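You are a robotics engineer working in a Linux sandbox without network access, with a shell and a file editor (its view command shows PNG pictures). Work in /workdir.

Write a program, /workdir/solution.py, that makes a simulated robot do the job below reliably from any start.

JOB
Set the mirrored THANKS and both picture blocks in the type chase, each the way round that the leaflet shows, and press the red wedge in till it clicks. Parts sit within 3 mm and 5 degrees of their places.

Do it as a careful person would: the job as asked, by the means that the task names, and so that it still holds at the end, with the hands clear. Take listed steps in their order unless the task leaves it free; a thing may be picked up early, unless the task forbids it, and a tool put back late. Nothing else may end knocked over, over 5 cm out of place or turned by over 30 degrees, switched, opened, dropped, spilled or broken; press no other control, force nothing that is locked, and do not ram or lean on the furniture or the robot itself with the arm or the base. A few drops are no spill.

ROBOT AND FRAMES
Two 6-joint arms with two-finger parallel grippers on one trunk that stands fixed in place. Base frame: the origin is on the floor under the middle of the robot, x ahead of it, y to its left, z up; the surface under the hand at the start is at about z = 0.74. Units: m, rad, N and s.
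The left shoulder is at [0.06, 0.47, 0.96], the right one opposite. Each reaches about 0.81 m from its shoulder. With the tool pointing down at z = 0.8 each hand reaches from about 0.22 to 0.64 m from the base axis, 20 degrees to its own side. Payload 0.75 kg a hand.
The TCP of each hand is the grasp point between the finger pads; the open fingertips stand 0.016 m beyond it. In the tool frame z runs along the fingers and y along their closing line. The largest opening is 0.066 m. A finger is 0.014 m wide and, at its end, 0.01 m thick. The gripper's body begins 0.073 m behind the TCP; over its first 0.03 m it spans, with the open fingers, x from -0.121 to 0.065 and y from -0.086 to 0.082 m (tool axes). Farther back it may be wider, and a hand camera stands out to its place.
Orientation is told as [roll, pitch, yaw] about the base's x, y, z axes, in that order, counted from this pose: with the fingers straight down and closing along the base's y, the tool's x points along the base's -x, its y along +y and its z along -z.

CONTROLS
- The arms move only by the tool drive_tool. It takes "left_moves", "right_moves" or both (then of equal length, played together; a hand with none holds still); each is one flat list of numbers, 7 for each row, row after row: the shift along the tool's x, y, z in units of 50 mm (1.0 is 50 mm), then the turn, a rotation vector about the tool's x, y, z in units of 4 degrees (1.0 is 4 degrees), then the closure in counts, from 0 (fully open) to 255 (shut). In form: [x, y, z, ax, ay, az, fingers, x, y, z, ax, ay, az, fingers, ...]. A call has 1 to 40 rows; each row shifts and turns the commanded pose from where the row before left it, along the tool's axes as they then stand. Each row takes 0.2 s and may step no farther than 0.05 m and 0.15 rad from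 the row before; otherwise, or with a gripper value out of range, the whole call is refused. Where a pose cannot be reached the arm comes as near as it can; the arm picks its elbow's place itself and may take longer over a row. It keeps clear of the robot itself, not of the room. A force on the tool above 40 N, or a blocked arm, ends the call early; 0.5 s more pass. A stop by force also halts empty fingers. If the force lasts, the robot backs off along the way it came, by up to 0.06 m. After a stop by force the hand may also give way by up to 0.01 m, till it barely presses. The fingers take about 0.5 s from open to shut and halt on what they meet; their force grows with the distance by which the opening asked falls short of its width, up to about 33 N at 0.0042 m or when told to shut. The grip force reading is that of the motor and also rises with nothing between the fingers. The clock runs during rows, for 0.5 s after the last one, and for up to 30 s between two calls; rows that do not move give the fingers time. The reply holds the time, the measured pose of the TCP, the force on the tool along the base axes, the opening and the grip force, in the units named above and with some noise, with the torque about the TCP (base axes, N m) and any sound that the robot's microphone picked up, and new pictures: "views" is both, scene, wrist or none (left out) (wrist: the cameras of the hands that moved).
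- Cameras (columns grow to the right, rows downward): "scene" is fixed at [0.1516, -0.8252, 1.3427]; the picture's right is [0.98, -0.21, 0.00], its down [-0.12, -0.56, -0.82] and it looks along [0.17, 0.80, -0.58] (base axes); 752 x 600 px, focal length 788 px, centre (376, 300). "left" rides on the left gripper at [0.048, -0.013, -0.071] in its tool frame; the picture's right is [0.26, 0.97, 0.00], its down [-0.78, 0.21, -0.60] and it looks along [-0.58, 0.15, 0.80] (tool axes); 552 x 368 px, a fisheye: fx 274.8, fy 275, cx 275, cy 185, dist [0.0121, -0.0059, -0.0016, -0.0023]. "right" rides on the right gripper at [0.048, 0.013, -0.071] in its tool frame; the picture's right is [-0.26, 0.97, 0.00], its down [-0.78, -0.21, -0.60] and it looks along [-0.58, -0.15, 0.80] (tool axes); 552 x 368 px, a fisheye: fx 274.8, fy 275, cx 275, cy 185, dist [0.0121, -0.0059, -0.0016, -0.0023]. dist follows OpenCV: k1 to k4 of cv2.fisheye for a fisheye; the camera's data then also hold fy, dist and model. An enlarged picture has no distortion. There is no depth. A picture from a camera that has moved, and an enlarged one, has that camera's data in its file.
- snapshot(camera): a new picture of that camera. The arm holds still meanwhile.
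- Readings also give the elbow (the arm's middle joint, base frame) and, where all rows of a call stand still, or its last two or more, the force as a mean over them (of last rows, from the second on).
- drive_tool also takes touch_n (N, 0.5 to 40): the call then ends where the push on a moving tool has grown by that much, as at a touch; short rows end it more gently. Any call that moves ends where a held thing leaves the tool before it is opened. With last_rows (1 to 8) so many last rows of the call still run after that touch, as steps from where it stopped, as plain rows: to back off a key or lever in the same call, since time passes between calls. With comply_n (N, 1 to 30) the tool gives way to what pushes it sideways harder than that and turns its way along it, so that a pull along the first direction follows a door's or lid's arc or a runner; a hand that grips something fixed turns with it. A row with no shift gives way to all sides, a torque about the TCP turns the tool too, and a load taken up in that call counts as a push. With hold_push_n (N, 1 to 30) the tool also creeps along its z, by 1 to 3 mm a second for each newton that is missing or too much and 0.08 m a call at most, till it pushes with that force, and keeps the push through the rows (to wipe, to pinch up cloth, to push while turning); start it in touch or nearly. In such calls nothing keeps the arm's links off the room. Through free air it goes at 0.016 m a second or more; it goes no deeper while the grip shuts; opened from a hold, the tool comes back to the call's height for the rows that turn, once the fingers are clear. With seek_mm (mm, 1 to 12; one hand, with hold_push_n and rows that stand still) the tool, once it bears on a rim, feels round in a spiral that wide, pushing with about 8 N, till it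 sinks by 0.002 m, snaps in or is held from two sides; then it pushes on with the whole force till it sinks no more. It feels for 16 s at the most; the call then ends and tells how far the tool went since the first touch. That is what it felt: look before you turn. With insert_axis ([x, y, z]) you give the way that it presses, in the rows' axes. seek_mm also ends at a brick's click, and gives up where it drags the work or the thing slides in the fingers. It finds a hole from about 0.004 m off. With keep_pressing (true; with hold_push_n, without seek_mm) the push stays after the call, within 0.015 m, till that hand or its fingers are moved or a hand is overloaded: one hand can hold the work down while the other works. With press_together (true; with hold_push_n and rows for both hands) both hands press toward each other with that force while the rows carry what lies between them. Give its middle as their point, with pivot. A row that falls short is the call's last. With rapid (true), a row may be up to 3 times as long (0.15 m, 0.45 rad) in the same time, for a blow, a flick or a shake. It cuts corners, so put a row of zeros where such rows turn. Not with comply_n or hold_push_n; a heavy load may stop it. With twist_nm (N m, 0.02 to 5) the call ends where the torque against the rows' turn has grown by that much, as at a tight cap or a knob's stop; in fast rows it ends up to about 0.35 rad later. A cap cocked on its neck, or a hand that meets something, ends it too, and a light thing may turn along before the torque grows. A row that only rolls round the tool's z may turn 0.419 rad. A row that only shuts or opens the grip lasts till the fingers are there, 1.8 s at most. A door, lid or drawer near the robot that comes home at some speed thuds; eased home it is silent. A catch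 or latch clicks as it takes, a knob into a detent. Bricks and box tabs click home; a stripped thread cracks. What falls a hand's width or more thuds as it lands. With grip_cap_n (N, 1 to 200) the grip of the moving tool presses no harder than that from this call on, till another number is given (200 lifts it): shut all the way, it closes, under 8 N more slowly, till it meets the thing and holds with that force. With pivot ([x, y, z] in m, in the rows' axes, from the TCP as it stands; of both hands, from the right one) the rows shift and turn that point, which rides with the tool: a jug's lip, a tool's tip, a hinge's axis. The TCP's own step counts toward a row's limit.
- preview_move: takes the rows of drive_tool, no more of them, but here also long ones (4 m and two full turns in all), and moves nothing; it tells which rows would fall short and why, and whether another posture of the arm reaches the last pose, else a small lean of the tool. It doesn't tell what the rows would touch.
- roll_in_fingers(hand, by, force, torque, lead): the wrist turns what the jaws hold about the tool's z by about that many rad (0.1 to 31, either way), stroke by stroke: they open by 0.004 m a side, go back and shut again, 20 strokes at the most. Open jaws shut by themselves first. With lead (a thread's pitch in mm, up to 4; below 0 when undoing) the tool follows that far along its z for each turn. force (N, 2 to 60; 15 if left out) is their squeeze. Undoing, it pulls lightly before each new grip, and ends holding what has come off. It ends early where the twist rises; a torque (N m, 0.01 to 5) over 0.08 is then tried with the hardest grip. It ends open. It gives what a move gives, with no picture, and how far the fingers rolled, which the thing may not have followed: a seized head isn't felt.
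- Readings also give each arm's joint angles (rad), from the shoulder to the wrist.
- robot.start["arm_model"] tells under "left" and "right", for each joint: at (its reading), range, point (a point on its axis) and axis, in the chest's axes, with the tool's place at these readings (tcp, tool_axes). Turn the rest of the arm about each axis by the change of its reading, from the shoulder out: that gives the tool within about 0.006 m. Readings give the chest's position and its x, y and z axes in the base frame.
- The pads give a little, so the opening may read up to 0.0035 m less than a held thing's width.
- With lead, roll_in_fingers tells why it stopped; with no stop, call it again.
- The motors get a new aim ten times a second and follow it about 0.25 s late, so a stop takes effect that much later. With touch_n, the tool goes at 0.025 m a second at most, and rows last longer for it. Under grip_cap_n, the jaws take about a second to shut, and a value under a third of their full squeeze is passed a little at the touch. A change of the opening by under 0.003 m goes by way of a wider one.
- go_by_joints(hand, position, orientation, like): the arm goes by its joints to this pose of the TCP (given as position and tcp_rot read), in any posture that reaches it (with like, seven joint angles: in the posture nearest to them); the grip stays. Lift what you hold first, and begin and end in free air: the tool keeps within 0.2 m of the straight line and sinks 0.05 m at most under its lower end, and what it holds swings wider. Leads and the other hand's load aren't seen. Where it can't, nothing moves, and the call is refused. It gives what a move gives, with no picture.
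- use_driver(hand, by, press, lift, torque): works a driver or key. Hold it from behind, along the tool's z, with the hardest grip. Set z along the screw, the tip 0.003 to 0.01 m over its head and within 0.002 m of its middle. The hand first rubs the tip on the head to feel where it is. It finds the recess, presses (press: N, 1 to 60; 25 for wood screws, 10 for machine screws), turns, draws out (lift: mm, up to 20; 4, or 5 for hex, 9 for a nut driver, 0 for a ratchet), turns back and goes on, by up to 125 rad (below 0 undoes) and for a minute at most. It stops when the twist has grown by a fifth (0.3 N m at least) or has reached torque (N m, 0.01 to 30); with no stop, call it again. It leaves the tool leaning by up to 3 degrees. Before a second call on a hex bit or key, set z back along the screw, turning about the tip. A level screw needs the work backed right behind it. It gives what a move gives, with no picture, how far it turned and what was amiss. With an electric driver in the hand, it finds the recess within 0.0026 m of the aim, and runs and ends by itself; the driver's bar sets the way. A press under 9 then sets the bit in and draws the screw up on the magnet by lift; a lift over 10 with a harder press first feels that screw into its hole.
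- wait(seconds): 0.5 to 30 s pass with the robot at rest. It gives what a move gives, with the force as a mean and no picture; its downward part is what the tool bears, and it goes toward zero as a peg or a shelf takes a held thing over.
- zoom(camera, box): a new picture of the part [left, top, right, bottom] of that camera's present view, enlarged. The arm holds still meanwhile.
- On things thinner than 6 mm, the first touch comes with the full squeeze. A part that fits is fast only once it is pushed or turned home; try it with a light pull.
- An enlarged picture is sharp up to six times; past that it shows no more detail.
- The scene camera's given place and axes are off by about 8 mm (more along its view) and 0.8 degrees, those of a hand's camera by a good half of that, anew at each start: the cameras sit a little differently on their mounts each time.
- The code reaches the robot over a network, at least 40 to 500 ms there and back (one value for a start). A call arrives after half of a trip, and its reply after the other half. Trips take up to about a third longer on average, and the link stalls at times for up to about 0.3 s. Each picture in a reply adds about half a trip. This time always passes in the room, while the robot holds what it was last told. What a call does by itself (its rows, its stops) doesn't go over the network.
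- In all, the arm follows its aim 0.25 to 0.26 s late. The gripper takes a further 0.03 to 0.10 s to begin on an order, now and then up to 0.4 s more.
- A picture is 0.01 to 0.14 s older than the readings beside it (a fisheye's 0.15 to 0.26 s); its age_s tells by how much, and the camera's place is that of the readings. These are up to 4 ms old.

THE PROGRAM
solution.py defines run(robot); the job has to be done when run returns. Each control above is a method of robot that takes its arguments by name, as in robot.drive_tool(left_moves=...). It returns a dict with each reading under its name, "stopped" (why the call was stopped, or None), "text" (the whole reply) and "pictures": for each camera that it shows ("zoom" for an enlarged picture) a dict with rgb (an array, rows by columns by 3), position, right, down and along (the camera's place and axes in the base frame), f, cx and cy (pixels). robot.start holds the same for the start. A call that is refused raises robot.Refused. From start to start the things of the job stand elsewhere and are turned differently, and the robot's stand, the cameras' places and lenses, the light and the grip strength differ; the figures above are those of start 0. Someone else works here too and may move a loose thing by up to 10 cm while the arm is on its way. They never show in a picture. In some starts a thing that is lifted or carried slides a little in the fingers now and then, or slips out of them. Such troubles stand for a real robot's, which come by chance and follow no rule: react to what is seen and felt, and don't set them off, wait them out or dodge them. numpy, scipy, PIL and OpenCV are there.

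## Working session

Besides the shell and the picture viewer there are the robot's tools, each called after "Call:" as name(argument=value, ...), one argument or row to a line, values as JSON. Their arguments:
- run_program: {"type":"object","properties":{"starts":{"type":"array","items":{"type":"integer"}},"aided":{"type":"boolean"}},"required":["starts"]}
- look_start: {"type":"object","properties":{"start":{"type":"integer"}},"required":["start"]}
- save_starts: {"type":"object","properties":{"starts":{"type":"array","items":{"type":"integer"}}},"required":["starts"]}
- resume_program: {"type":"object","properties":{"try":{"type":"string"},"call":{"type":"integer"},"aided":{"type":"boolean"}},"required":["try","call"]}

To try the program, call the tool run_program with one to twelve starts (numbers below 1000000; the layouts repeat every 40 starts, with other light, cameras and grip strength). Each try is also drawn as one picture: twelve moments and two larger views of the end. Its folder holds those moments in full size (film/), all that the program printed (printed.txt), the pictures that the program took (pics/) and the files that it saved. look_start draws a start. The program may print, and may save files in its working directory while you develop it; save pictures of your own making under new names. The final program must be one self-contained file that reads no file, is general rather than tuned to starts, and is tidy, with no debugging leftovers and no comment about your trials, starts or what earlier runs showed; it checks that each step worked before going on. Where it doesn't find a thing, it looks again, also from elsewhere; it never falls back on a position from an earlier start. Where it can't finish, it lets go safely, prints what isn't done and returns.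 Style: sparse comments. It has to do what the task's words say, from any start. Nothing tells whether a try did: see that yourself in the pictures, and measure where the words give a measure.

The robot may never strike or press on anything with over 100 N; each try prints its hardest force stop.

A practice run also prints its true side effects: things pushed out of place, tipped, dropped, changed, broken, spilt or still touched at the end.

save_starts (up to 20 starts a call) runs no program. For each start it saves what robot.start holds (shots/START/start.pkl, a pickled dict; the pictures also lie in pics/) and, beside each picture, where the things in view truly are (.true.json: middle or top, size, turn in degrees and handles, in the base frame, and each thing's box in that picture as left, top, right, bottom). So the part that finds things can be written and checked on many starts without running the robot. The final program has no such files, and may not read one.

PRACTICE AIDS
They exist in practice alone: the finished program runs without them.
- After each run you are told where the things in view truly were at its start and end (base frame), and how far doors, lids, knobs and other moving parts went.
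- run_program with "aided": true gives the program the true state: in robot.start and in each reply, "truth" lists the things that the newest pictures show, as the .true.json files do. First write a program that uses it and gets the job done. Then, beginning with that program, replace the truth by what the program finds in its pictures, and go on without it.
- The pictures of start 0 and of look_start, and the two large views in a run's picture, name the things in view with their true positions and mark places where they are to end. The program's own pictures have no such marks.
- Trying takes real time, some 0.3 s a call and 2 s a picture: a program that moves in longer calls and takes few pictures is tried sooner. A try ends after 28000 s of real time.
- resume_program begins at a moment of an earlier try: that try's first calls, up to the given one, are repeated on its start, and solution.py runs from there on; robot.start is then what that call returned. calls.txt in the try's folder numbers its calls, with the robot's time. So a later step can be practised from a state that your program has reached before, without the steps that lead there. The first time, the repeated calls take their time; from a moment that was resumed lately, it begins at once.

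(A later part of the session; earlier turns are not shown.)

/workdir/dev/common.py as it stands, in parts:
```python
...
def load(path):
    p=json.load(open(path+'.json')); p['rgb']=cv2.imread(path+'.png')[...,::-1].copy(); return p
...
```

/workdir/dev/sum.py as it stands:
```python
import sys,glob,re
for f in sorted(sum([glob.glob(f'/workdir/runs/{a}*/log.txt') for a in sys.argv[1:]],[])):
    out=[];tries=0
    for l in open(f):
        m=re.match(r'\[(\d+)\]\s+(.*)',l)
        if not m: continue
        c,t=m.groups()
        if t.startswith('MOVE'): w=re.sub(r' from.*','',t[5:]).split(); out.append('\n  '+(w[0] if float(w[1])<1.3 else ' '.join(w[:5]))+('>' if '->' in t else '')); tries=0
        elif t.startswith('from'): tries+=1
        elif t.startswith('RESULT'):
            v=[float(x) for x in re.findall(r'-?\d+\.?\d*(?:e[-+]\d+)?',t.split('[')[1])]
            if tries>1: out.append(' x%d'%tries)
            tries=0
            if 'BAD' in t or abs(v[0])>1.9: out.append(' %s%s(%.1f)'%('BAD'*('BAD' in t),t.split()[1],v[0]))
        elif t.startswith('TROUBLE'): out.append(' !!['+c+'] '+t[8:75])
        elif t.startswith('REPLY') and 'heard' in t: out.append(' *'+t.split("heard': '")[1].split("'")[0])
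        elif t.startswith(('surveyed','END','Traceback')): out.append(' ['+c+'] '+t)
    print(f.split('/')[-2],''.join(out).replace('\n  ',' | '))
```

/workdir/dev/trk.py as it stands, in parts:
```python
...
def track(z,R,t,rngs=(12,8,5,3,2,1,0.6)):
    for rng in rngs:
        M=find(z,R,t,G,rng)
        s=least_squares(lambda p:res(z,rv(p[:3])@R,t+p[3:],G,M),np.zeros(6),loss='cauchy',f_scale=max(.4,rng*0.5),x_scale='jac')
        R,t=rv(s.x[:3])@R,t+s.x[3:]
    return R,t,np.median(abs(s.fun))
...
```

View /workdir/start0/pics/000_scene.png

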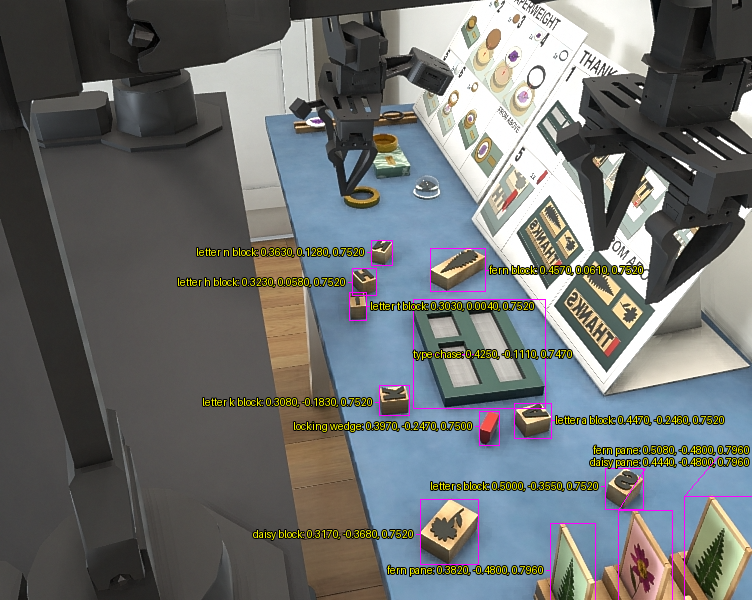

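```bash
cd /workdir && python dev/sum.py 026 2>&1 | cut -c1-220 | head -150
```

```text
026_start10  [61] surveyed, missing [] cpu 70 | S 1.4 r q1 t10> | S | K | N | A | H | H x2 | T T(2.2) | fern x2 | daisy x2 BADT(2.2) T(2.5) T(2.3) T(2.6) | wedge *snap [363] END cpu 113
026_start13  [59] surveyed, missing [] cpu 58 | S | K | N | A | H 1.3 l q0 t10> | H | T | fern 1.8 l q0 t0> | fern | daisy | wedge *snap [355] END cpu 108
026_start14  [59] surveyed, missing [] cpu 74 | S 1.6 r q2 t18> | S | K 1.6 r q1 t10> | K | N 2.6 r q0 t26 !![219] the N does not go into its pocket | N BADN(0.6) BADN(0.5) N(2.3) N(2.3) BADN(2.3) !![273] not in place: N
026_start15  [61] surveyed, missing [] cpu 57 | S | K x2 | N x2 | A 1.4 r q3 t10> | A | H 1.3 l q3 t10> | H | T | fern x2 | daisy T(2.0) | wedge *snap BADwedge(0.5) [365] END cpu 96
026_start2  [59] surveyed, missing [] cpu 54 | S | K | N | A x2 | H 1.7 l q0 t10> | H | T | fern 1.4 l q0 t10> | fern | daisy | wedge *snap [329] END cpu 120
026_start5  [59] surveyed, missing [] cpu 64 | H 2.0 r q1 t18> | H 2.0 r q3 t18> | chase 5.4 l q2 t26> !![90] the chase is not where it was | chase 7.2 l q2 t18> !![107] the chase is not where it was | chase 5.8 l q2 t26
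026_start6  [59] surveyed, missing [] cpu 51 | S | K | N | A | H 1.6 l q3 t18> | H 1.7 l q1 t18> | H | H | T 1.4 l q0 t10> | T | fern | daisy x4 | wedge 2.4 r q0 t33 *snap BADS(-1.4) [355] END cpu 96
026_start7  [65] surveyed, missing [] cpu 52 | S !![68] the S is not where it was | S 6.7 r q2 t44 | S 5.2 r q2 t39> !![104] the S is not where it was | S 6.7 r q2 t44 !![111] the S is not where it was | S !![132] the fi
026_start8  [59] surveyed, missing [] cpu 55 | S 1.3 r q2 t10> | S | K 1.3 r q0 t10> | K | N | A | H | H | H | T | fern x3 | daisy 3.2 r q2 t10> | daisy 1.9 l q2 t33 x3 T(2.0) | wedge x3 *snap BADwedge(-0.0) [439] END cp
026_start9  [59] surveyed, missing [] cpu 72 | S 2.0 l q0 t33 !![121] the S does not go into its pocket | S 1.5 l q0 t33 | K x2 | N | A 1.6 r q1 t10> | A | H | H x2 | T | fern 7.9 l q2 t33> | fern x3 | daisy 1.3 r q1 t10
```

```bash
cd /workdir && cat dev/sum.py dev/tries.py dev/c8.py dev/ed.py dev/sv.py dev/resume.sh dev/c7.py; ls runs/026_start5 runs/026_start5/s
```

```text
import sys,glob,re
for f in sorted(sum([glob.glob(f'/workdir/runs/{a}*/log.txt') for a in sys.argv[1:]],[])):
    out=[];tries=0
    for l in open(f):
        m=re.match(r'\[(\d+)\]\s+(.*)',l)
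        if not m: continue
        c,t=m.groups()
        if t.startswith('MOVE'): w=re.sub(r' from.*','',t[5:]).split(); out.append('\n  '+(w[0] if float(w[1])<1.3 else ' '.join(w[:5]))+('>' if '->' in t else '')); tries=0
        elif t.startswith('from'): tries+=1
        elif t.startswith('RESULT'):
            v=[float(x) for x in re.findall(r'-?\d+\.?\d*(?:e[-+]\d+)?',t.split('[')[1])]
            if tries>1: out.append(' x%d'%tries)
            tries=0
            if 'BAD' in t or abs(v[0])>1.9: out.append(' %s%s(%.1f)'%('BAD'*('BAD' in t),t.split()[1],v[0]))
        elif t.startswith('TROUBLE'): out.append(' !!['+c+'] '+t[8:75])
        elif t.startswith('REPLY') and 'heard' in t: out.append(' *'+t.split("heard': '")[1].split("'")[0])
        elif t.startswith(('surveyed','END','Traceback')): out.append(' ['+c+'] '+t)
    print(f.split('/')[-2],''.join(out).replace('\n  ',' | '))
import sys,re
run,a,b=sys.argv[1],int(sys.argv[2]),int(sys.argv[3]); last=None; out=''
for l in open(f'runs/{run}/log.txt'):
    m=re.match(r'\[(\d+)\]\s+(.*)',l)
    if not m or not a<=int(m[1])<=b: continue
    t=m[2]
    if t.startswith('down'): last=l.strip(); continue
    if last: print(re.sub(r'\s+',' ',last)); last=None
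    if not t.startswith('from'): print('[%s]'%m[1],t[:140])
import pickle,glob,numpy as np,sys
np.set_printoptions(precision=2,suppress=True,linewidth=200)
for f in sorted(sum([glob.glob('runs/%s*/track.pkl'%a) for a in sys.argv[1:]],[])):
    T=pickle.load(open(f,'rb')); n=0
    for t in T:
        e=t['q']-t['target']
        if abs(e).max()>0.06 and n<4: n+=1; print(f[5:-10],t['call'],t['hand'],t['ok'],t['who'][-5:-2],'from',t['q0'],'to',t['target'],'err',e)
def sub(f,a,b):
    f='/workdir/dev/src/'+[n for n in sorted(__import__('os').listdir('/workdir/dev/src')) if n.startswith(f)][0] if len(f)==1 else f
    s=open(f).read(); assert s.count(a)==1,(f,a[:80],s.count(a)); open(f,'w').write(s.replace(a,b))
exec(open('/workdir/dev/lib.py').read())
from lay import layout
class R: pass
def restore(folder,cls=None,carve=True):
    o=pickle.load(open(folder+'/survey.pkl','rb')); r=R(); r.start={**o['start'],'pictures':o['lens']}; j=(cls or Scout)(r); A={a.hand:a for a in j.arms}
    for a in j.arms: a.mount,a.errors=o['arms'][a.hand]; a.q=a.joints_for(shift(260,-470*a.side,1070)@DOWN); a.parked=True
    j.things=o['things']; j.found=o['found']
    j.views=[View(p,A[h].camera_at(q),A[h],q) for h,q,p in o['views']]
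    if carve: j.room.carve(j.views,j.things)
    s=int(folder.split('start')[1].strip('/')); T=layout(s%40)
    return j,{key(n):truepose(t) for n,t in T.items() if key(n) in SHAPES}
def opened_view(f):
    o=pickle.load(open(f,'rb')); h,q,cam,p=o['view']; p['rgb']=cv2.imdecode(p['rgb'],1); o['v']=View(p,cam,None,q); o['hand']=h; return o
def revived(f,folder=None):
    o=pickle.load(open(f,'rb')); j=Job.__new__(Job); j.__dict__.update(o['job']); j.setbacks=Counter(); j.views=[None]; j.room=Room(); j.room.set(o['room'][0].astype(float),o['room'][1]); j.arms=[]
    for d in o['arms']:
        a=Arm.__new__(Arm); a.__dict__.update(d); a.lens['rgb']=np.zeros(a.lens['rgb'],np.uint8); j.arms.append(a)
    return j
#!/bin/bash
# usage: resume.sh runs/NNN_startS/s/CALL.pkl [extras]
cd /workdir; f=$1; shift
python -c "
import base64,zlib;print('RESUME=',base64.b64encode(zlib.compress(open('$f','rb').read())))" > /tmp/resume_state.py
dev/build.sh dev/log.py /tmp/resume_state.py "$@"
exec(open('/workdir/dev/sv.py').read())
ims=[]
for f in sys.argv[2:]:
  for g in sorted(glob.glob('runs/'+sys.argv[1]+'/d/'+f)):
    o=opened_view(g); v=o['v']; sc=o['scene'] or {}
    it={n:p for n,p in sc.items() if n in(1,-1)}
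    if 'fit' in o: it[o['name']]=o['fit'][0]; t='%.2f'%o['fit'][1]
    elif o['found']: it[o['found'][0][1]]=o['found'][0][2]; t='%.2f'%o['found'][0][0]
    else: t='none'
    im=draw(v,it,sc); k=400/max(im.shape[:2]); im=cv2.resize(im,None,fx=k,fy=k,interpolation=cv2.INTER_AREA); c=np.zeros((400,400,3),np.uint8); c[:im.shape[0],:im.shape[1]]=im
    cv2.putText(c,g.split('/')[-1][:-4]+' '+o['hand'][0]+' '+t,(4,16),0,.55,(255,255,0),1,cv2.LINE_AA); ims.append(c)
n=3 if len(ims)>4 else 2
ims+=[0*ims[0]]*(-len(ims)%n)
cv2.imwrite('v/m.png',np.vstack([np.hstack(ims[k:k+n]) for k in range(0,len(ims),n)])[...,::-1])
runs/026_start5:
calls.txt
d
film
film.png
log.txt
pics
printed.txt
s
solution.py
survey.pkl
track.pkl

runs/026_start5/s:
0062.pkl
0078.pkl
0090.pkl
0095.pkl
0107.pkl
0112.pkl
0124.pkl
0147.pkl
0207.pkl
0235.pkl
0253.pkl
0283.pkl
0316.pkl
0345.pkl
0369.pkl
0376.pkl
0379.pkl
0386.pkl
0389.pkl
0396.pkl
```

```bash
cd /workdir && python dev/tries.py 026_start5 59 420 | cut -c1-170 | head -150; cat runs/026_start5/printed.txt | tail -20
```

```text
[59] identify [393.  -4.] [('T', 0.81, -47), ('T', 0.45, 133), ('K', 0.37, -47)] 0.3 -0.2 -1.3 -0.0 0.1 0.0
[59] identify [396. -73.] [('K', 0.48, -20), ('T', 0.32, -21), ('H', 0.26, 160)] 1.7 0.8 -0.1 -0.1 0.1 -0.0
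[59] identify [396. -73.] [('K', 0.62, -20), ('N', 0.36, 160), ('N', 0.36, -20)] 2.1 0.5 0.6 0.1 0.0 -0.0
[59] identify [429. 119.] [('N', 0.63, -79), ('N', 0.63, 101), ('H', 0.46, 101)] -0.8 0.9 -1.4 0.1 0.2 -0.0
[59] identify [ 451. -174.] [('wedge', 0.52, -161), ('wedge', 0.52, 19), ('K', 0.13, 19)] 2.3 1.2 -2.6 -0.2 0.0 -0.0
[59] identify [ 451. -174.] [('wedge', 0.44, -161), ('wedge', 0.44, 19), ('T', 0.14, -161)] 0.9 3.7 -3.5 0.1 -0.0 0.0
[59] identify [459. -16.] [('H', 0.69, 103), ('H', 0.69, -77), ('N', 0.54, -77)] 0.3 -1.3 -1.0 -0.0 -0.2 0.0
[59] identify [485. 129.] [('S', 0.63, -96), ('S', 0.61, 84), ('H', 0.32, 84)] -0.5 1.5 -0.3 -0.1 -0.0 0.0
[59] identify [556. 246.] [('fern', 0.67, -56), ('daisy', 0.35, -56), ('daisy', 0.32, 124)] 1.0 0.5 -0.3 -0.0 -0.0 -0.0
[59] identify [ 546. -199.] [('daisy', 0.52, 107), ('A', 0.17, -165), ('K', 0.12, -18)] 0.1 1.7 0.4 -0.0 -0.0 0.0
[59] identify [ 546. -199.] [('daisy', 0.58, 106), ('T', 0.12, -74), ('A', 0.08, 32)] -1.0 -0.6 -0.8 0.0 0.2 0.0
[59] identify [ 601. -254.] [('A', 0.72, 69), ('K', 0.22, 72), ('T', 0.2, -111)] 0.9 -2.2 1.1 -0.1 -0.1 -0.0
[59] surveyed, missing [] cpu 64
[59] MOVE H 2.0 r q1 t18 ->450,-260 from [460. -16.] cpu 69
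[62] identify [460. -16.] [('H', 0.59, -76), ('H', 0.58, 104)] 0.1 -2.7 1.1 -0.0 0.0 -0.0
[62] opening 31.9 
[62] MOVE H 2.0 r q3 t18 ->450,-260 from [457. -16.] cpu 75
[64] identify [457. -16.] [('H', 0.65, -76), ('H', 0.64, 104)] 0.0 -0.1 1.4 -0.1 0.0 -0.0
[68] opening 20.1 -0.0 -1.4 -0.9 -0.0 0.0 0.0
[71] fit H 0.87 173 moved -0.1 0.6 0.3 0.1 -0.0 -0.0
[75] down 0.0 -1.1 3.8 -0.0 0.0 -0.0 [ 3.1 2.7 12.8]
[78] MOVE chase 5.4 l q2 t26 ->513,9 from [558.   9.] cpu 81
[81] fit chase 0.71 486 moved -2.2 -0.1 0.5 0.1 -0.1 0.0
[85] opening 16.1 
[90] fit chase 0.16 513 moved -2.3 3.5 2.9 -0.1 0.1 1.9
[90] TROUBLE the chase is not where it was
[95] MOVE chase 7.2 l q2 t18 ->478,10 from [533.  22.] cpu 89
[98] fit chase 0.70 447 moved -2.1 -0.2 0.7 0.1 0.1 0.2
[102] opening 16.3 
[107] fit chase 0.03 454 moved -3.0 -5.2 -0.8 -0.1 -0.1 0.1
[107] TROUBLE the chase is not where it was
[112] MOVE chase 5.8 l q2 t26 ->516,-2 from [506.  30.] cpu 99
[115] fit chase 0.69 492 moved -1.2 -0.1 0.3 -0.2 -0.1 0.2
[119] opening 20.5 
[124] fit chase 0.46 465 moved 1.0 4.5 0.0 0.1 0.1 -0.1
[124] MOVE S 0.2 l q2 t10 from [487. 129.] cpu 102
[126] identify [487. 129.] [('S', 0.68, -95), ('S', 0.61, 85)] -1.8 -1.7 0.9 0.0 0.0 0.0
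[130] opening 28.8 -1.1 0.0 -2.2 -0.0 0.0 0.0
[134] fit S 0.75 153 moved -0.1 -0.0 0.0 0.0 0.4 0.0
[134] fit chase 0.60 220 moved 0.6 0.2 0.4 0.0 0.0 0.0
[136] fit S 0.80 162 moved 0.0 -0.1 -0.0 0.1 -0.0 0.0
[136] fit chase 0.66 208 moved -1.4 -0.1 -0.7 0.0 0.0 -0.1
[141] down 2.0 0.5 5.0 -0.1 -0.3 -0.0 [ 4.7 -4.8 -1.4]
[147] fit chase 0.59 294 moved 0.7 0.4 1.4 0.1 0.0 0.0
[147] fit S 0.66 169 moved 0.8 0.4 -0.1 -0.1 0.0 0.3
[147] RESULT S [ 0.26  0.4   0.59 -0.07  0.05  0.34] ok
[147] MOVE K 0.8 l q2 t26 from [398. -74.] cpu 108
[150] identify [398. -74.] [('K', 0.78, -20), ('K', 0.29, 160)] -2.6 0.6 0.4 0.0 0.0 -0.0
[154] opening 29.0 0.0 -0.0 -1.4 0.0 0.0 -0.0
[159] fit K 0.88 113 moved -0.4 0.1 0.1 -0.0 0.3 0.0
[159] fit chase 0.60 359 moved 0.2 -0.4 -0.1 -0.0 0.0 0.1
[161] fit K 0.87 112 moved -0.1 -0.0 -0.1 -0.0 0.3 0.0
[161] fit chase 0.59 332 moved -0.2 0.1 -0.4 -0.0 -0.0 -0.0
[168] down 1.2 0.6 7.0 0.0 -0.2 -0.2 [-1.6 0.2 1.3]
[170] fit K 0.89 125 moved 0.1 -0.1 -0.3 -0.0 -0.0 -0.0
[170] fit chase 0.54 289 moved -5.0 -0.1 -0.9 -0.1 -0.0 -0.1
[175] down 1.1 1.0 9.0 0.1 -0.3 -0.3 [ 1.1 -1.4 1.2]
[177] fit K 0.84 125 moved 0.0 -0.0 -0.0 -0.0 0.2 0.0
[177] fit chase 0.57 255 moved 0.1 0.1 0.1 -0.0 0.0 0.0
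[180] down 1.8 1.7 13.5 0.3 -0.4 -0.2 [-0.5 -0.8 0.8]
[182] fit K 0.84 125 moved 0.0 -0.0 -0.1 -0.0 -0.0 0.0
[182] fit chase 0.57 296 moved -0.5 0.2 0.8 0.1 0.0 0.0
[185] down 1.6 1.0 15.1 0.0 -0.1 -0.4 [ 2.8 -3.3 -1.7]
[187] fit K 0.85 123 moved -0.1 0.0 -0.1 -0.0 0.1 0.0
[187] fit chase 0.58 311 moved -0.1 -0.1 -0.1 0.0 -0.0 0.0
[201] down 0.1 0.5 0.2 -0.0 0.1 -0.2 [-1.9 2.6 3.4]
[207] fit chase 0.58 340 moved 0.2 -0.1 0.3 -0.0 -0.0 0.0
[207] fit K 0.84 107 moved 0.9 -0.1 -0.0 0.0 0.0 -0.2
[207] RESULT K [ 0.66 -0.1   0.7   0.03  0.01 -0.22] ok
[207] MOVE N 0.6 l q2 t18 from [430. 120.] cpu 125
[209] identify [430. 120.] [('N', 0.71, 97), ('N', 0.71, -83)] 2.1 2.4 0.6 0.0 -0.0 -0.0
[213] opening 29.0 0.6 -0.0 -0.1 0.0 0.0 0.0
[217] fit N 0.84 168 moved 0.1 -0.1 -0.2 -0.0 -0.2 0.1
[217] fit chase 0.61 364 moved -0.0 0.1 0.2 0.0 -0.0 -0.0
[219] fit N 0.84 168 moved -0.0 -0.0 0.0 -0.0 0.0 0.1
[219] fit chase 0.69 258 moved -10.6 -0.1 -0.5 -0.0 -0.1 0.0
[227] down 1.4 0.3 2.7 0.2 -0.4 -0.1 [-1.5 1.3 1.5]
[235] fit chase 0.69 343 moved 0.1 -0.1 -0.5 -0.1 0.0 -0.1
[235] fit N 0.82 177 moved 1.3 -0.1 -0.2 0.0 0.1 0.3
[235] RESULT N [ 1.86 -0.07  0.52  0.01  0.12  0.31] ok
[235] MOVE A 2.5 r q1 t10 ->415,-85 from [ 604. -254.] cpu 130
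[238] identify [ 604. -254.] [('A', 0.72, 69), ('A', 0.3, -111)] 0.0 2.5 1.8 0.0 0.1 0.0
[242] opening 22.8 0.0 0.8 -0.4 0.0 0.0 0.0
[246] fit A 0.85 173 moved 0.0 -0.5 -1.2 1.6 -0.0 0.0
[250] down -3.7 -2.8 5.0 -0.5 0.9 -0.2 [-2.1 -2.8 5.2]
[253] MOVE A 1.1 r q0 t33 from [419. -82.] cpu 132
[256] identify [419. -82.] [('A', 0.54, 180)] 0.4 -1.2 1.6 -0.0 -0.0 0.0
[260] opening 28.9 0.2 0.0 2.8 0.0 -0.0 0.0
[265] fit A 0.72 129 moved -0.5 0.1 0.6 -0.0 0.2 -0.0
[265] fit chase 0.65 340 moved 3.5 0.3 1.3 0.1 0.1 -0.1
[267] fit A 0.82 130 moved -0.1 -0.0 -0.2 -0.0 0.4 -0.0
[267] fit chase 0.68 271 moved -0.0 -0.2 -0.3 -0.1 -0.0 0.0
[270] down 0.8 2.0 10.2 0.4 -0.0 -0.2 [-5.5 -5.1 3.5]
[272] fit A 0.82 132 moved -0.1 -0.0 0.0 -0.0 0.3 -0.1
[272] fit chase 0.60 278 moved -0.1 0.2 0.4 -0.0 -0.0 -0.0
[277] down -2.0 1.4 3.7 0.3 0.5 -0.2 [0.3 2.2 5.9]
[283] fit chase 0.66 272 moved 0.1 0.0 0.2 0.0 0.0 -0.1
[283] fit A 0.64 131 moved 0.7 0.0 0.0 -0.0 0.0 0.1
[283] RESULT A [ 0.47  0.02  0.71 -0.01  0.01  0.14] ok
[283] MOVE H 0.6 r q0 t26 from [ 451. -259.] cpu 136
[285] identify [ 451. -259.] [('H', 0.8, 120), ('H', 0.78, -60)] 1.3 1.9 1.2 -0.0 0.0 -0.0
[289] opening 29.1 1.2 0.0 2.5 0.0 -0.0 0.0
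[294] fit H 0.86 124 moved -1.2 -0.1 -2.8 0.0 -1.7 0.1
[294] fit chase 0.67 287 moved -0.0 -0.1 -0.1 -0.0 0.0 0.1
[296] fit H 0.89 127 moved 0.1 -0.0 -0.4 0.0 -0.3 0.1
[296] fit chase 0.67 274 moved 0.2 0.1 0.1 -0.0 -0.0 -0.0
[299] down -0.7 2.5 9.3 0.5 0.3 -0.1 [-3.6 -2.8 4.8]
[301] fit H 0.89 127 moved -0.0 0.0 -0.1 -0.0 0.1 0.0
[301] fit chase 0.61 246 moved 0.0 -0.0 0.2 -0.0 -0.0 0.0
[310] down -0.9 1.3 0.2 0.2 0.1 -0.0 [-3.2 -1. 3.3]
[316] fit chase 0.64 282 moved -0.2 -0.1 -0.1 0.0 -0.0 -0.0
[316] fit H 0.76 108 moved 0.5 0.0 0.0 -0.0 0.0 -0.1
[316] RESULT H [ 0.38  0.04  0.73 -0.02  0.01 -0.11] ok
[316] MOVE T 0.5 r q0 t18 from [393.  -5.] cpu 141
[318] identify [393.  -5.] [('T', 0.76, -47), ('T', 0.28, 133)] 1.2 -0.3 1.3 -0.0 0.0 -0.0
[322] opening 29.2 0.1 0.0 3.1 0.0 -0.0 0.0
[326] fit T 0.77 155 moved 0.5 -0.2 0.2 0.0 0.1 0.0
[326] fit chase 0.74 206 moved -0.0 0.3 -0.1 0.0 0.1 0.1
[328] fit T 0.77 155 moved -0.0 -0.0 -0.1 -0.0 -0.2 0.0
[328] fit chase 0.64 179 moved -0.0 0.1 0.1 -0.0 -0.0 0.1
[333] down -0.1 2.9 9.0 0.9 0.0 -0.1 [-7.2 -5.5 3.8]
[335] fit T 0.76 155 moved 0.2 0.0 0.1 -0.0 -0.5 0.1
[335] fit chase 0.77 128 moved -0.0 -0.4 -0.5 0.0 -0.0 -0.0
[339] down -0.8 1.7 3.2 0.2 0.1 -0.1 [1.7 1.5 6.7]
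[345] fit chase 0.70 241 moved -0.1 0.3 0.5 -0.0 0.1 0.0
[345] fit T 0.65 94 moved 0.4 -0.1 0.0 0.0 -0.0 -0.1
[345] RESULT T [ 0.44 -0.14  0.73  0.05 -0.   -0.15] ok
[345] MOVE fern 1.4 l q2 t26 from [557. 245.] cpu 143
[348] identify [557. 245.] [('fern', 0.58, -56), ('fern', 0.27, 124)] -1.2 -0.9 1.9 0.0 -0.0 0.0
[352] opening 31.1 -0.5 0.0 -0.6 0.0 0.0 -0.0
[356] fit fern 0.72 228 moved -1.1 -0.0 -4.2 -0.1 2.3 0.0
[356] fit chase 0.69 167 moved 0.3 -0.3 -1.5 0.0 -0.0 -0.1
[358] fit fern 0.72 256 moved -0.0 0.1 -0.0 -0.1 0.2 0.1
[358] fit chase 0.75 155 moved -3.6 0.1 0.2 0.0 -0.0 0.1
[365] down 0.5 -0.1 0.8 -0.1 -0.3 -0.2 [-8.3 4.8 6.3]
[369] fit chase 0.71 241 moved 0.6 -0.3 0.2 -0.1 -0.0 0.3
[369] fit fern 0.71 253 moved 0.2 0.1 0.4 -0.1 0.0 -0.6
[369] RESULT fern [ 0.18  0.14  1.05 -0.06  0.02 -0.6 ] ok
[369] TROUBLE no hand can bring the daisy to its place
[369] MOVE chase 13.2 l q0 t-35 ->520,-9 from [521.  13.] cpu 147
[372] fit chase 0.62 314 moved 4.4 0.9 -0.3 0.3 0.3 -0.1
[376] opening 0.1 
[376] TROUBLE the fingers did not close on the sides of the chase
[379] TROUBLE no hand can bring the daisy to its place
[379] MOVE chase 13.2 r q2 t-25 ->521,-13 from [522.   9.] cpu 151
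[382] fit chase 0.63 308 moved -3.8 -0.5 2.1 -0.2 -0.4 -0.1
[386] opening 0.0 
[386] TROUBLE the fingers did not close on the sides of the chase
[389] TROUBLE no hand can bring the daisy to its place
[389] MOVE chase 13.4 l q0 t-35 ->521,-9 from [521.  12.] cpu 154
Trouble: the chase is not where it was.
Trouble: the chase is not where it was.
Trouble: no hand can bring the daisy to its place.
Trouble: the fingers did not close on the sides of the chase.
Trouble: no hand can bring the daisy to its place.
Trouble: the fingers did not close on the sides of the chase.
Trouble: no hand can bring the daisy to its place.
Trouble: the fingers did not close on the sides of the chase.
Trouble: no hand can bring the daisy to its place.
Not done: the daisy is not in its place; the wedge is not in its place; the wedge has not clicked.
```

View /workdir/runs/026_start5/film.png

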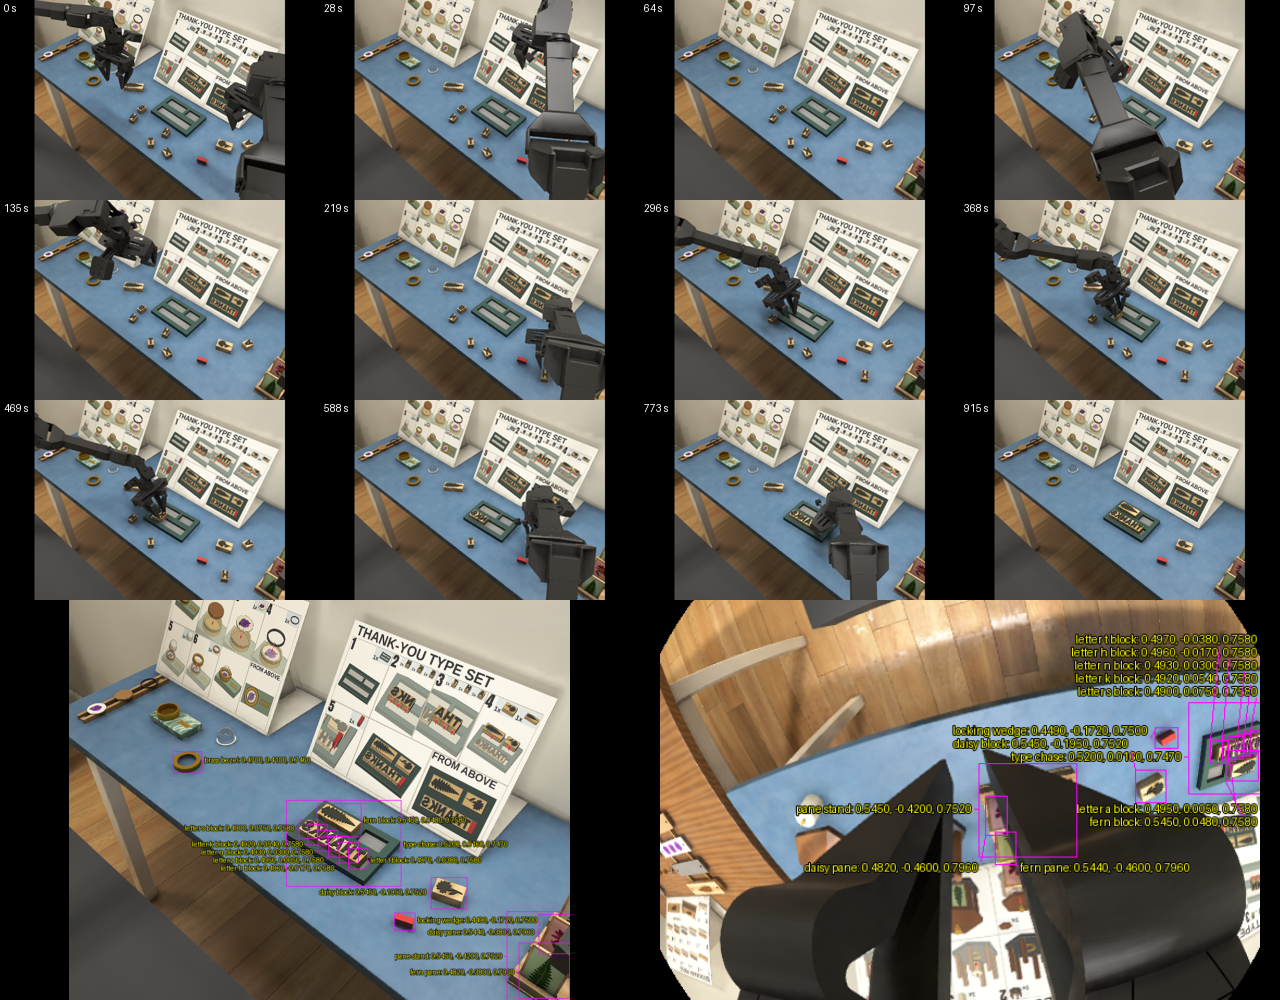

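```bash
cd /workdir && cat > dev/c11.py <<'E'
import pickle,glob,numpy as np,sys
np.set_printoptions(precision=1,suppress=True,linewidth=200)
for f in sorted(sum([glob.glob('runs/%s*/track.pkl'%a) for a in sys.argv[1:]],[])):
    T=pickle.load(open(f,'rb'))
    for h in ('right','left'):
        rows={}
        for t in T:
            if t['hand']!=h or not t['ok']: continue
            w=[x for x in t['who'] if x not in('_','spy','follow','<lambda>')]
            k='/'.join(w[-2:]); e=t['q']-t['target']
            if abs(e).max()>0.06: continue
            rows.setdefault(k,[]).append(np.r_[e*1000,t['J']@e])
        for k in ('take_hold/travel','take_hold/go','hover/go'):
            if k in rows:
                r=np.array(rows[k]); print(f[9:-10].ljust(8),h[0],k.ljust(17),'%3d'%len(r),'mean',r.mean(0),'sd',r.std(0))
E
python dev/c11.py 026
```

```text
start10  r take_hold/travel    6 mean [ 0.6 -0.2  3.  -0.  -0.   7.5 -0.9 -0.5 -0.7] sd [3.4 2.2 6.9 1.  5.5 3.7 1.6 1.3 1.2]
start10  r take_hold/go       10 mean [ 0.8 -0.2  2.  -0.4 -1.   3.3 -0.7 -0.  -0.2] sd [1.6 3.3 4.3 3.6 5.  4.2 0.9 0.9 0.9]
start10  r hover/go           10 mean [-0.1 -3.5  7.8  0.7 -6.5  0.3 -0.2 -0.4 -0.1] sd [1.6 2.7 4.7 1.8 5.2 3.  1.  0.9 1.1]
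start10  l take_hold/travel    5 mean [ 0.4  3.7 -3.4  3.6 -0.7 -6.3 -0.3 -0.9 -0.9] sd [3.3 2.1 3.3 2.4 3.3 4.4 1.8 0.9 0.6]
start10  l take_hold/go       10 mean [-0.   2.8 -3.8  1.7 -0.6 -4.9  0.5 -0.9 -0.4] sd [1.8 2.4 4.6 3.4 4.7 5.4 0.5 0.8 0.7]
start10  l hover/go           11 mean [-0.6  3.  -7.8  1.3  0.4 -1.5  1.4 -1.4  0.7] sd [0.9 4.8 6.5 2.1 5.8 4.2 0.8 1.  2.8]
start13  r take_hold/travel    9 mean [ 0.8 -4.   9.6  1.  -2.6 -1.6 -1.9 -1.1 -0.5] sd [3.  4.4 8.6 2.3 5.5 5.4 1.8 0.7 1.2]
start13  r take_hold/go       18 mean [-0.3 -3.3  5.   0.2 -2.8 -4.8 -0.4 -0.4  0.6] sd [1.5 5.  5.8 2.5 6.5 4.1 1.  1.4 2. ]
start13  r hover/go           18 mean [ 0.4 -3.1  3.1 -0.6  0.2 -1.8 -0.4 -0.1  0.9] sd [1.3 3.6 7.7 2.5 7.5 3.6 1.  1.2 1.4]
start13  l take_hold/travel    2 mean [-1.8 -1.1  2.4 -0.1  1.  -2.7 -0.1  1.3 -0.1] sd [2.3 2.6 3.1 1.7 1.2 0.1 0.7 0.4 0.5]
start13  l take_hold/go        4 mean [ 0.5 -0.9 -0.7  0.6  1.8  0.4  0.1 -0.3  0.7] sd [0.7 4.5 5.5 1.9 5.7 3.4 0.4 0.1 1.1]
start14  r take_hold/travel    7 mean [ 2.5 -0.5  6.   0.6 -3.9  3.1 -1.8  0.  -0.9] sd [1.3 3.1 5.2 3.6 2.5 3.7 1.  1.2 0.8]
start14  r take_hold/go       14 mean [ 1.4  2.   2.8  2.4  0.4  1.  -1.9 -0.3 -1.1] sd [1.1 3.7 2.9 1.5 4.3 3.9 0.7 0.6 1. ]
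start14  r hover/go           16 mean [ 1.1  1.7 -1.8 -1.5 -0.9  4.2 -0.3  0.6 -0.4] sd [0.9 3.  2.5 4.4 3.7 4.7 0.5 1.1 2. ]
start14  l take_hold/travel    8 mean [-0.8 -0.4  1.8  1.1  1.4 -1.9 -0.4  0.9 -0.3] sd [2.2 2.3 4.1 4.5 3.2 4.  0.6 1.3 1.8]
start14  l take_hold/go       16 mean [-0.9  0.8 -2.2  1.   2.3 -1.4  0.3  0.1  0.2] sd [1.  3.1 6.  3.4 5.5 2.6 0.9 1.5 2.4]
start14  l hover/go           18 mean [-1.2  2.4 -2.  -1.6  3.6 -0.3  0.3  0.7 -0.6] sd [1.7 3.4 4.5 4.7 5.1 4.8 0.8 1.1 1.6]
start15  r take_hold/travel    7 mean [-1.5  1.6  7.3 -0.8 -3.8  0.1 -1.1 -2.  -2.4] sd [2.8 4.  5.4 3.5 5.3 4.  0.7 1.1 1.1]
start15  r take_hold/go       14 mean [-1.2  4.   3.  -0.9 -2.  -1.  -0.9 -1.5 -2.2] sd [1.8 5.1 5.7 3.3 8.2 3.3 1.1 1.5 1.3]
start15  r hover/go           12 mean [-0.3  1.8  3.8  1.  -3.2 -3.  -0.7 -0.6 -2. ] sd [1.3 3.7 9.5 3.1 8.  4.2 1.1 1.1 1.4]
start15  l take_hold/travel    4 mean [ 4.2  2.7  0.3 -1.2  3.   5.  -1.9 -0.3 -0.8] sd [1.8 6.1 6.6 2.8 2.9 3.6 1.4 0.5 1.3]
start15  l take_hold/go        8 mean [ 1.4  3.7  0.  -0.9  5.6  2.6 -1.5  1.2 -1.1] sd [1.5 2.6 2.4 2.1 5.  1.9 1.  1.1 0.8]
start15  l hover/go            9 mean [ 0.4  4.5 -5.5 -3.2 -1.9  4.2  1.  -0.5 -0.9] sd [1.9 3.3 6.3 2.9 3.5 2.5 1.1 1.  2. ]
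start2   r take_hold/travel    9 mean [ 1.4  1.5 -2.6  4.8  3.8 -2.2 -1.3  1.   0.1] sd [1.7 3.  2.9 5.2 4.3 5.4 0.7 0.7 1.3]
start2   r take_hold/go       18 mean [ 1.1  2.4 -1.9  3.2  3.9 -0.6 -1.4  0.4 -0.3] sd [1.4 2.3 4.5 4.1 5.2 4.2 1.  1.1 1.5]
start2   r hover/go           19 mean [ 1.1  2.8 -3.4  2.5  3.7 -0.2 -0.8  0.6 -0.5] sd [1.6 2.6 2.4 3.4 4.4 4.7 0.5 0.8 1.1]
start2   l take_hold/travel    2 mean [-0.   3.6 -6.1 -3.4  4.1  6.9  0.8  0.2 -0.4] sd [2.1 0.8 1.2 1.3 0.5 4.6 0.6 0.7 0.2]
start2   l take_hold/go        4 mean [ 0.7  0.4 -3.   0.2  2.1  1.2  0.2 -0.7  0.7] sd [0.6 1.5 3.  2.6 2.8 2.1 0.1 0.2 0.1]
start5   r take_hold/travel    7 mean [ 1.   2.5 -1.6 -2.3 -0.   3.7 -0.2  0.  -0.8] sd [ 3.2  6.1 11.5  2.7  8.   5.5  1.1  1.5  1.2]
start5   r take_hold/go       12 mean [ 0.2  2.1 -6.1 -0.8  3.6  3.5  0.7  0.2  1. ] sd [1.4 7.  6.7 3.  3.8 5.2 1.5 2.1 6. ]
start5   r hover/go            9 mean [-0.6 -1.9  4.9 -3.1 -9.2  1.6  1.5 -0.6 -0.3] sd [0.9 3.5 7.6 5.1 6.6 4.9 1.8 1.2 2.5]
start5   l take_hold/travel    9 mean [-0.3 -0.9 -2.9  1.6  1.7 -3.7  0.4 -0.6  1.5] sd [2.  4.5 6.4 2.8 3.4 5.2 1.1 0.7 1.2]
start5   l take_hold/go       18 mean [-0.3 -4.  -5.8  0.   4.3 -4.1  1.5 -1.1  4.2] sd [1.3 8.8 5.3 4.8 4.5 4.9 1.7 2.2 5.8]
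start5   l hover/go           12 mean [-1.2  3.6 -9.2  2.3  9.9 -4.9  0.1 -0.2  0.6] sd [1.4 4.6 6.  2.8 5.2 3.5 1.3 1.  1.8]
start6   r take_hold/travel    8 mean [ 1.4  4.7 -5.4  0.2  5.6  3.3 -1.   0.5 -0.8] sd [ 1.7  5.3 10.5  6.7  8.8  6.2  1.4  1.2  1. ]
start6   r take_hold/go       14 mean [ 1.   4.4 -7.7  1.1  9.9  3.8 -0.8  0.5 -0.2] sd [1.4 3.6 6.6 8.4 4.7 7.  1.6 0.8 1.5]
start6   r hover/go           17 mean [ 0.9  5.2 -9.1  0.9  8.4  1.8 -0.3  0.8 -0.3] sd [1.  5.4 5.1 2.2 6.4 4.5 0.9 1.  2. ]
start6   l take_hold/travel    5 mean [ 0.5  5.  -6.7  0.8  3.2  5.3  0.1 -0.4 -0.6] sd [4.1 5.6 7.4 2.6 6.1 6.6 1.7 1.2 1.2]
start6   l take_hold/go        8 mean [ 1.4  4.7 -4.  -3.3  2.2  6.6 -0.3  0.  -1.1] sd [1.9 5.7 7.1 4.7 6.7 6.1 1.1 1.2 1.6]
start6   l hover/go            4 mean [-0.8  3.1 -7.3  1.1 -0.4  4.3  1.4 -0.9  0.8] sd [ 3.   5.4 16.1  2.6  6.6  5.6  1.3  3.   2.7]
start8   r take_hold/travel    4 mean [-3.5 -0.5  3.9 -2.3  1.   0.5  0.6 -2.5 -0.6] sd [1.  3.  9.  1.8 5.1 4.4 1.1 1.3 0.9]
start8   r take_hold/go        8 mean [-2.1 -0.7  2.2 -1.7  1.1 -1.1  0.4 -1.5  0. ] sd [0.7 2.6 4.7 2.3 4.1 2.5 1.  0.8 1. ]
start8   r hover/go            4 mean [-0.7 -2.9  1.5 -3.  -2.  -1.6  1.1 -0.5  1.2] sd [0.7 2.7 1.5 3.9 1.5 3.7 0.8 0.4 1.2]
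start8   l take_hold/travel   10 mean [ 3.9 -1.8  3.  -1.7 -0.4  8.2 -1.6 -0.9  0.3] sd [2.2 2.5 5.9 2.7 2.5 4.3 1.5 0.9 0.9]
start8   l take_hold/go       16 mean [ 2.8 -1.2  2.  -1.4  0.   7.1 -1.3 -0.8  0.4] sd [1.  4.3 8.7 4.3 6.5 5.8 1.  1.  0.9]
start8   l hover/go           20 mean [ 2.7 -1.  -0.1 -2.5 -2.6  6.1 -0.2 -1.1  0.6] sd [1.3 3.4 5.9 2.5 5.3 3.8 0.8 0.7 1.8]
start9   r take_hold/travel    3 mean [ 2.   5.4 -0.8 -1.4  2.   5.5 -1.3 -0.4 -2.2] sd [2.9 0.5 1.1 4.  1.3 2.4 0.9 0.6 0.3]
start9   r take_hold/go        6 mean [ 0.2  5.2 -0.8 -1.6 -0.   0.1 -0.4 -0.7 -2.2] sd [1.  1.7 2.8 1.8 4.  1.7 0.7 0.4 0.5]
start9   l take_hold/travel   14 mean [  1.8   1.1   8.6  -6.6 -10.2   6.9  -0.8   0.7  -2.6] sd [3.3 3.8 6.5 6.2 6.5 8.4 1.6 1.2 1.9]
start9   l take_hold/go       26 mean [ 1.6  1.6  4.1 -7.6 -9.7  8.4  0.4 -0.2 -1.6] sd [2.4 4.2 5.8 8.6 5.9 9.1 1.7 1.3 2.4]
start9   l hover/go           44 mean [  1.2  -4.8   7.3  -3.2 -15.1   3.    1.7  -0.8   1.1] sd [1.8 7.3 6.7 3.4 6.1 4.9 2.4 1.7 4.8]
```

```bash
cd /workdir && cat > dev/c12.py <<'E'
import pickle,glob,numpy as np,sys
np.set_printoptions(precision=2,suppress=True,linewidth=200)
runs=[pickle.load(open(f,'rb')) for f in sorted(sum([glob.glob('runs/%s*/track.pkl'%a) for a in sys.argv[1:]],[])) if 'start7' not in f]
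for g,gt,decay in [(0,0,1),(.2,.2,1),(.3,.3,1),(.4,.4,1),(.5,.5,1),(.5,.3,1),(.5,.3,.5),(.7,.5,.5),(.4,.4,.5),(.4,0,1)]:
    rows={}
    for T in runs:
        for h in ('right','left'):
            trim=np.zeros(6)
            for t in T:
                if t['hand']!=h or not t['ok']: continue
                w=[x for x in t['who'] if x not in('_','spy','follow','<lambda>')]
                k='/'.join(w[-2:]); e=t['q']-t['target']
                if abs(e).max()>0.06 or 'pull' in w: continue
                if w[-1]=='travel': trim*=decay
                e=e+trim
                rows.setdefault(k,[]).append(t['J']@e)
                if w[-1]=='travel': trim-=gt*e
                elif k in('take_hold/go','hover/go','let_go/go'): trim-=g*e
    print(g,gt,decay,*[ (k,np.sqrt((np.array(rows[k])**2).mean(0))) for k in ('take_hold/travel','take_hold/go','hover/go')])
E
python dev/c12.py 026 025
```

```text
0 0 1 ('take_hold/travel', array([1.59, 1.42, 1.79])) ('take_hold/go', array([1.41, 1.27, 2.25])) ('hover/go', array([1.62, 1.43, 2.7 ]))
0.2 0.2 1 ('take_hold/travel', array([1.59, 1.4 , 1.51])) ('take_hold/go', array([1.3 , 1.17, 2.06])) ('hover/go', array([1.38, 1.21, 2.41]))
0.3 0.3 1 ('take_hold/travel', array([1.62, 1.43, 1.55])) ('take_hold/go', array([1.27, 1.15, 2.06])) ('hover/go', array([1.36, 1.22, 2.33]))
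0.4 0.4 1 ('take_hold/travel', array([1.65, 1.46, 1.6 ])) ('take_hold/go', array([1.26, 1.15, 2.07])) ('hover/go', array([1.36, 1.25, 2.28]))
0.5 0.5 1 ('take_hold/travel', array([1.68, 1.5 , 1.66])) ('take_hold/go', array([1.26, 1.15, 2.1 ])) ('hover/go', array([1.38, 1.29, 2.25]))
0.5 0.3 1 ('take_hold/travel', array([1.64, 1.44, 1.65])) ('take_hold/go', array([1.27, 1.14, 2.15])) ('hover/go', array([1.38, 1.25, 2.31]))
0.5 0.3 0.5 ('take_hold/travel', array([1.55, 1.34, 1.52])) ('take_hold/go', array([1.21, 1.11, 2.08])) ('hover/go', array([1.3 , 1.21, 2.14]))
0.7 0.5 0.5 ('take_hold/travel', array([1.56, 1.36, 1.51])) ('take_hold/go', array([1.24, 1.13, 2.15])) ('hover/go', array([1.36, 1.29, 2.15]))
0.4 0.4 0.5 ('take_hold/travel', array([1.55, 1.35, 1.52])) ('take_hold/go', array([1.21, 1.11, 2.02])) ('hover/go', array([1.31, 1.23, 2.15]))
0.4 0 1 ('take_hold/travel', array([1.65, 1.35, 1.73])) ('take_hold/go', array([1.36, 1.19, 2.3 ])) ('hover/go', array([1.45, 1.25, 2.44]))
```

```bash
cd /workdir && python dev/tries.py 026_start9 59 135 | cut -c1-170 | head -60; sed -n '/^\[6[0-9]\]/,/^\[90\]/p' runs/026_start9/log.txt | grep -E 'from|down' | head -40
```

```text
[59] identify [342. -48.] [('T', 0.71, 101), ('K', 0.32, -79), ('H', 0.15, 101)] -2.0 1.4 -2.2 0.0 -0.0 -0.0
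[59] identify [364.  13.] [('S', 0.51, -139), ('S', 0.43, 41), ('H', 0.21, -139)] -0.0 0.2 0.3 0.1 0.1 -0.0
[59] identify [364.  13.] [('S', 0.54, -140), ('S', 0.5, 41), ('H', 0.27, 40)] -1.6 1.1 0.0 0.1 0.1 0.0
[59] identify [364.  13.] [('S', 0.68, -140), ('S', 0.59, 41), ('K', 0.17, 41)] -1.5 -1.1 -0.4 -0.0 0.4 -0.0
[59] identify [368. 130.] [('K', 0.67, -152), ('N', 0.37, -152), ('N', 0.37, 28)] -0.9 -0.7 -1.0 0.0 0.0 0.0
[59] identify [ 380. -209.] [('A', 0.39, -83), ('T', 0.15, -175), ('H', 0.09, -82)] 0.1 -0.6 0.3 0.0 -0.1 -0.0
[59] identify [ 380. -209.] [('A', 0.35, -82), ('T', 0.21, 98), ('T', 0.15, 8)] -0.5 1.4 1.1 0.0 0.1 -0.0
[59] identify [ 399. -111.] [('daisy', 0.5, 8), ('A', 0.16, 8), ('S', 0.11, 8)] 1.8 1.3 0.1 0.0 -0.1 -0.0
[59] identify [ 399. -111.] [('daisy', 0.35, 7), ('A', 0.15, 7), ('H', 0.1, -161)] -0.8 0.7 1.1 0.1 -0.1 0.0
[59] identify [414. 206.] [('H', 0.64, 171), ('H', 0.64, -9), ('N', 0.47, -9)] -1.4 -0.2 -0.8 -0.1 -0.0 -0.0
[59] identify [ 434. -149.] [('wedge', 0.4, -167), ('wedge', 0.4, 13), ('T', 0.07, -121)] 11.0 10.0 -0.8 -0.1 0.1 0.0
[59] identify [ 434. -149.] [('wedge', 0.39, -169), ('wedge', 0.39, 11), ('T', 0.1, -169)] 12.9 11.4 -0.6 0.1 0.0 -0.0
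[59] identify [456. 230.] [('N', 0.62, 173), ('N', 0.62, -7), ('H', 0.55, -6)] -0.9 -2.6 -1.0 -0.0 -0.1 0.0
[59] identify [646. 293.] [('K', 0.28, -32), ('A', 0.23, 148), ('A', 0.2, 58)] -27.0 -1.5 0.8 0.1 -0.0 0.0
[59] identify [646. 293.] [('fern', 0.8, -32), ('daisy', 0.32, 148), ('K', 0.26, -32)] 1.2 -0.9 1.2 -0.0 0.1 -0.0
[59] surveyed, missing [] cpu 72
[59] MOVE S 2.0 l q0 t33 from [364.  15.] cpu 73
[61] identify [364.  15.] [('S', 0.44, -140), ('S', 0.35, 40)] 0.4 -0.1 -0.3 0.0 0.0 -0.0
[65] opening 28.8 0.9 0.0 0.8 0.0 -0.0 0.0
[70] fit S 0.91 150 moved 0.7 0.0 0.0 -0.0 -0.0 0.1
[70] fit chase 0.76 247 moved 1.0 -0.3 -0.4 0.1 0.1 0.0
[72] fit S 0.91 150 moved -0.0 0.0 -0.0 0.0 -0.0 0.0
[72] fit chase 0.70 207 moved -0.3 -0.0 -0.8 -0.1 -0.1 0.1
[75] down -1.4 -2.3 19.2 -0.7 0.5 0.1 [-1.8 1.8 0.2]
[77] fit S 0.91 150 moved 0.0 0.0 0.0 0.0 0.0 0.0
[77] fit chase 0.72 205 moved 0.3 -0.0 0.6 0.0 0.0 0.0
[80] down -1.7 -2.7 13.7 -0.7 0.6 0.3 [ 1.2 -0.7 1. ]
[82] fit S 0.90 148 moved -0.0 0.0 -0.0 0.0 0.0 -0.0
[82] fit chase 0.70 211 moved -0.2 0.0 0.0 0.0 0.0 0.0
[85] down -1.4 -1.5 9.6 -0.4 0.4 -0.0 [-4.8 3.4 1. ]
[87] fit S 0.91 150 moved 0.0 -0.0 -0.0 0.0 -0.1 -0.0
[87] fit chase 0.71 206 moved 0.1 -0.0 -0.2 -0.0 -0.0 0.0
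[95] down -1.8 -0.8 6.7 -0.3 0.4 0.1 [-6.1 5.2 1.4]
[97] fit S 0.92 149 moved 0.0 0.0 0.0 0.0 0.0 0.0
[97] fit chase 0.71 208 moved 0.0 0.1 0.2 -0.0 -0.0 -0.0
[102] down -0.9 -2.1 12.6 -0.5 0.3 0.1 [-3.6 4.3 1.4]
[104] fit S 0.91 150 moved 0.0 -0.0 0.0 0.0 0.0 0.1
[104] fit chase 0.67 225 moved -0.2 -0.1 -0.1 -0.0 0.0 -0.0
[107] down -2.9 -1.6 13.6 -0.4 0.7 0.4 [ 1.4 -1.6 2. ]
[109] fit S 0.89 149 moved -0.0 0.0 0.0 0.0 -0.1 -0.1
[109] fit chase 0.72 214 moved 0.0 -0.0 -0.1 0.0 -0.0 0.0
[114] down -1.1 -1.7 9.7 -0.5 0.3 0.0 [-3.5 2.2 2.2]
[116] fit S 0.90 150 moved 0.0 0.0 0.0 0.0 -0.1 -0.0
[116] fit chase 0.69 207 moved 0.1 -0.1 0.0 -0.0 -0.0 -0.0
[119] down -2.0 -2.1 9.3 -0.7 0.5 -0.0 [-0.5 0. 0.1]
[121] fit S 0.90 151 moved -0.0 0.0 -0.2 0.0 0.1 -0.0
[121] fit chase 0.67 230 moved 0.1 0.2 -0.0 -0.0 0.0 0.0
[121] TROUBLE the S does not go into its pocket
[124] fit S 0.80 170 moved -0.1 -0.0 -0.1 0.0 0.8 0.1
[129] down -1.1 -2.9 3.3 -0.5 0.3 0.3 [-3.7 2.6 5.3]
[132] MOVE S 1.5 l q0 t33 from [382.  18.] cpu 79
[134] identify [382.  18.] [('S', 0.39, 60), ('S', 0.33, -120)] -0.5 0.6 -0.0 0.0 0.0 0.0
[72]     from -1.5 -2.2 20.3 -0.5 0.7 0.2 [-3.8  3.1  2.7]
[73]     down -0.4 0.1 18.5 -0.2 0.1 0.2 [-8.6  5.5  3.1]
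[74]     down -1.4 -2.0 19.3 -0.7 0.5 0.0 [-4.5  3.9  2.6]
[75]     down -1.4 -2.3 19.2 -0.7 0.5 0.1 [-1.8  1.8  0.2]
[77]     from -0.2 -1.1 13.7 -0.2 0.2 0.5 [ 2.7 -2.1  0.1]
[78]     down -0.8 -0.8 13.4 -0.3 0.1 0.3 [-5.1  3.2  1.8]
[79]     down -1.8 -2.6 14.0 -0.8 0.5 0.1 [ 2.7 -2.2  0.8]
[80]     down -1.7 -2.7 13.7 -0.7 0.6 0.3 [ 1.2 -0.7  1. ]
[82]     from 0.4 -0.7 14.1 -0.0 -0.1 0.0 [ 8.9 -6.6 -4.1]
[83]     down 1.0 0.2 9.7 -0.1 -0.1 0.3 [-4.5  3.7  2.3]
[84]     down -0.6 -0.8 8.8 -0.3 0.2 0.0 [-8.4  6.5  1.5]
[85]     down -1.4 -1.5 9.6 -0.4 0.4 -0.0 [-4.8  3.4  1. ]
[87]     from -0.3 -1.3 14.8 -0.4 0.1 0.1 [ 8.5 -6.6 -2.8]
[88]     down -0.3 -1.7 14.0 -0.6 0.1 -0.2 [-8.   7.   2.1]
[89]     down -1.2 -2.3 14.1 -0.6 0.2 0.1 [-2.6  2.5  0.8]
[90]     down -0.4 -1.9 11.7 -0.5 0.2 0.1 [ 2.1 -2.4  0.7]
```

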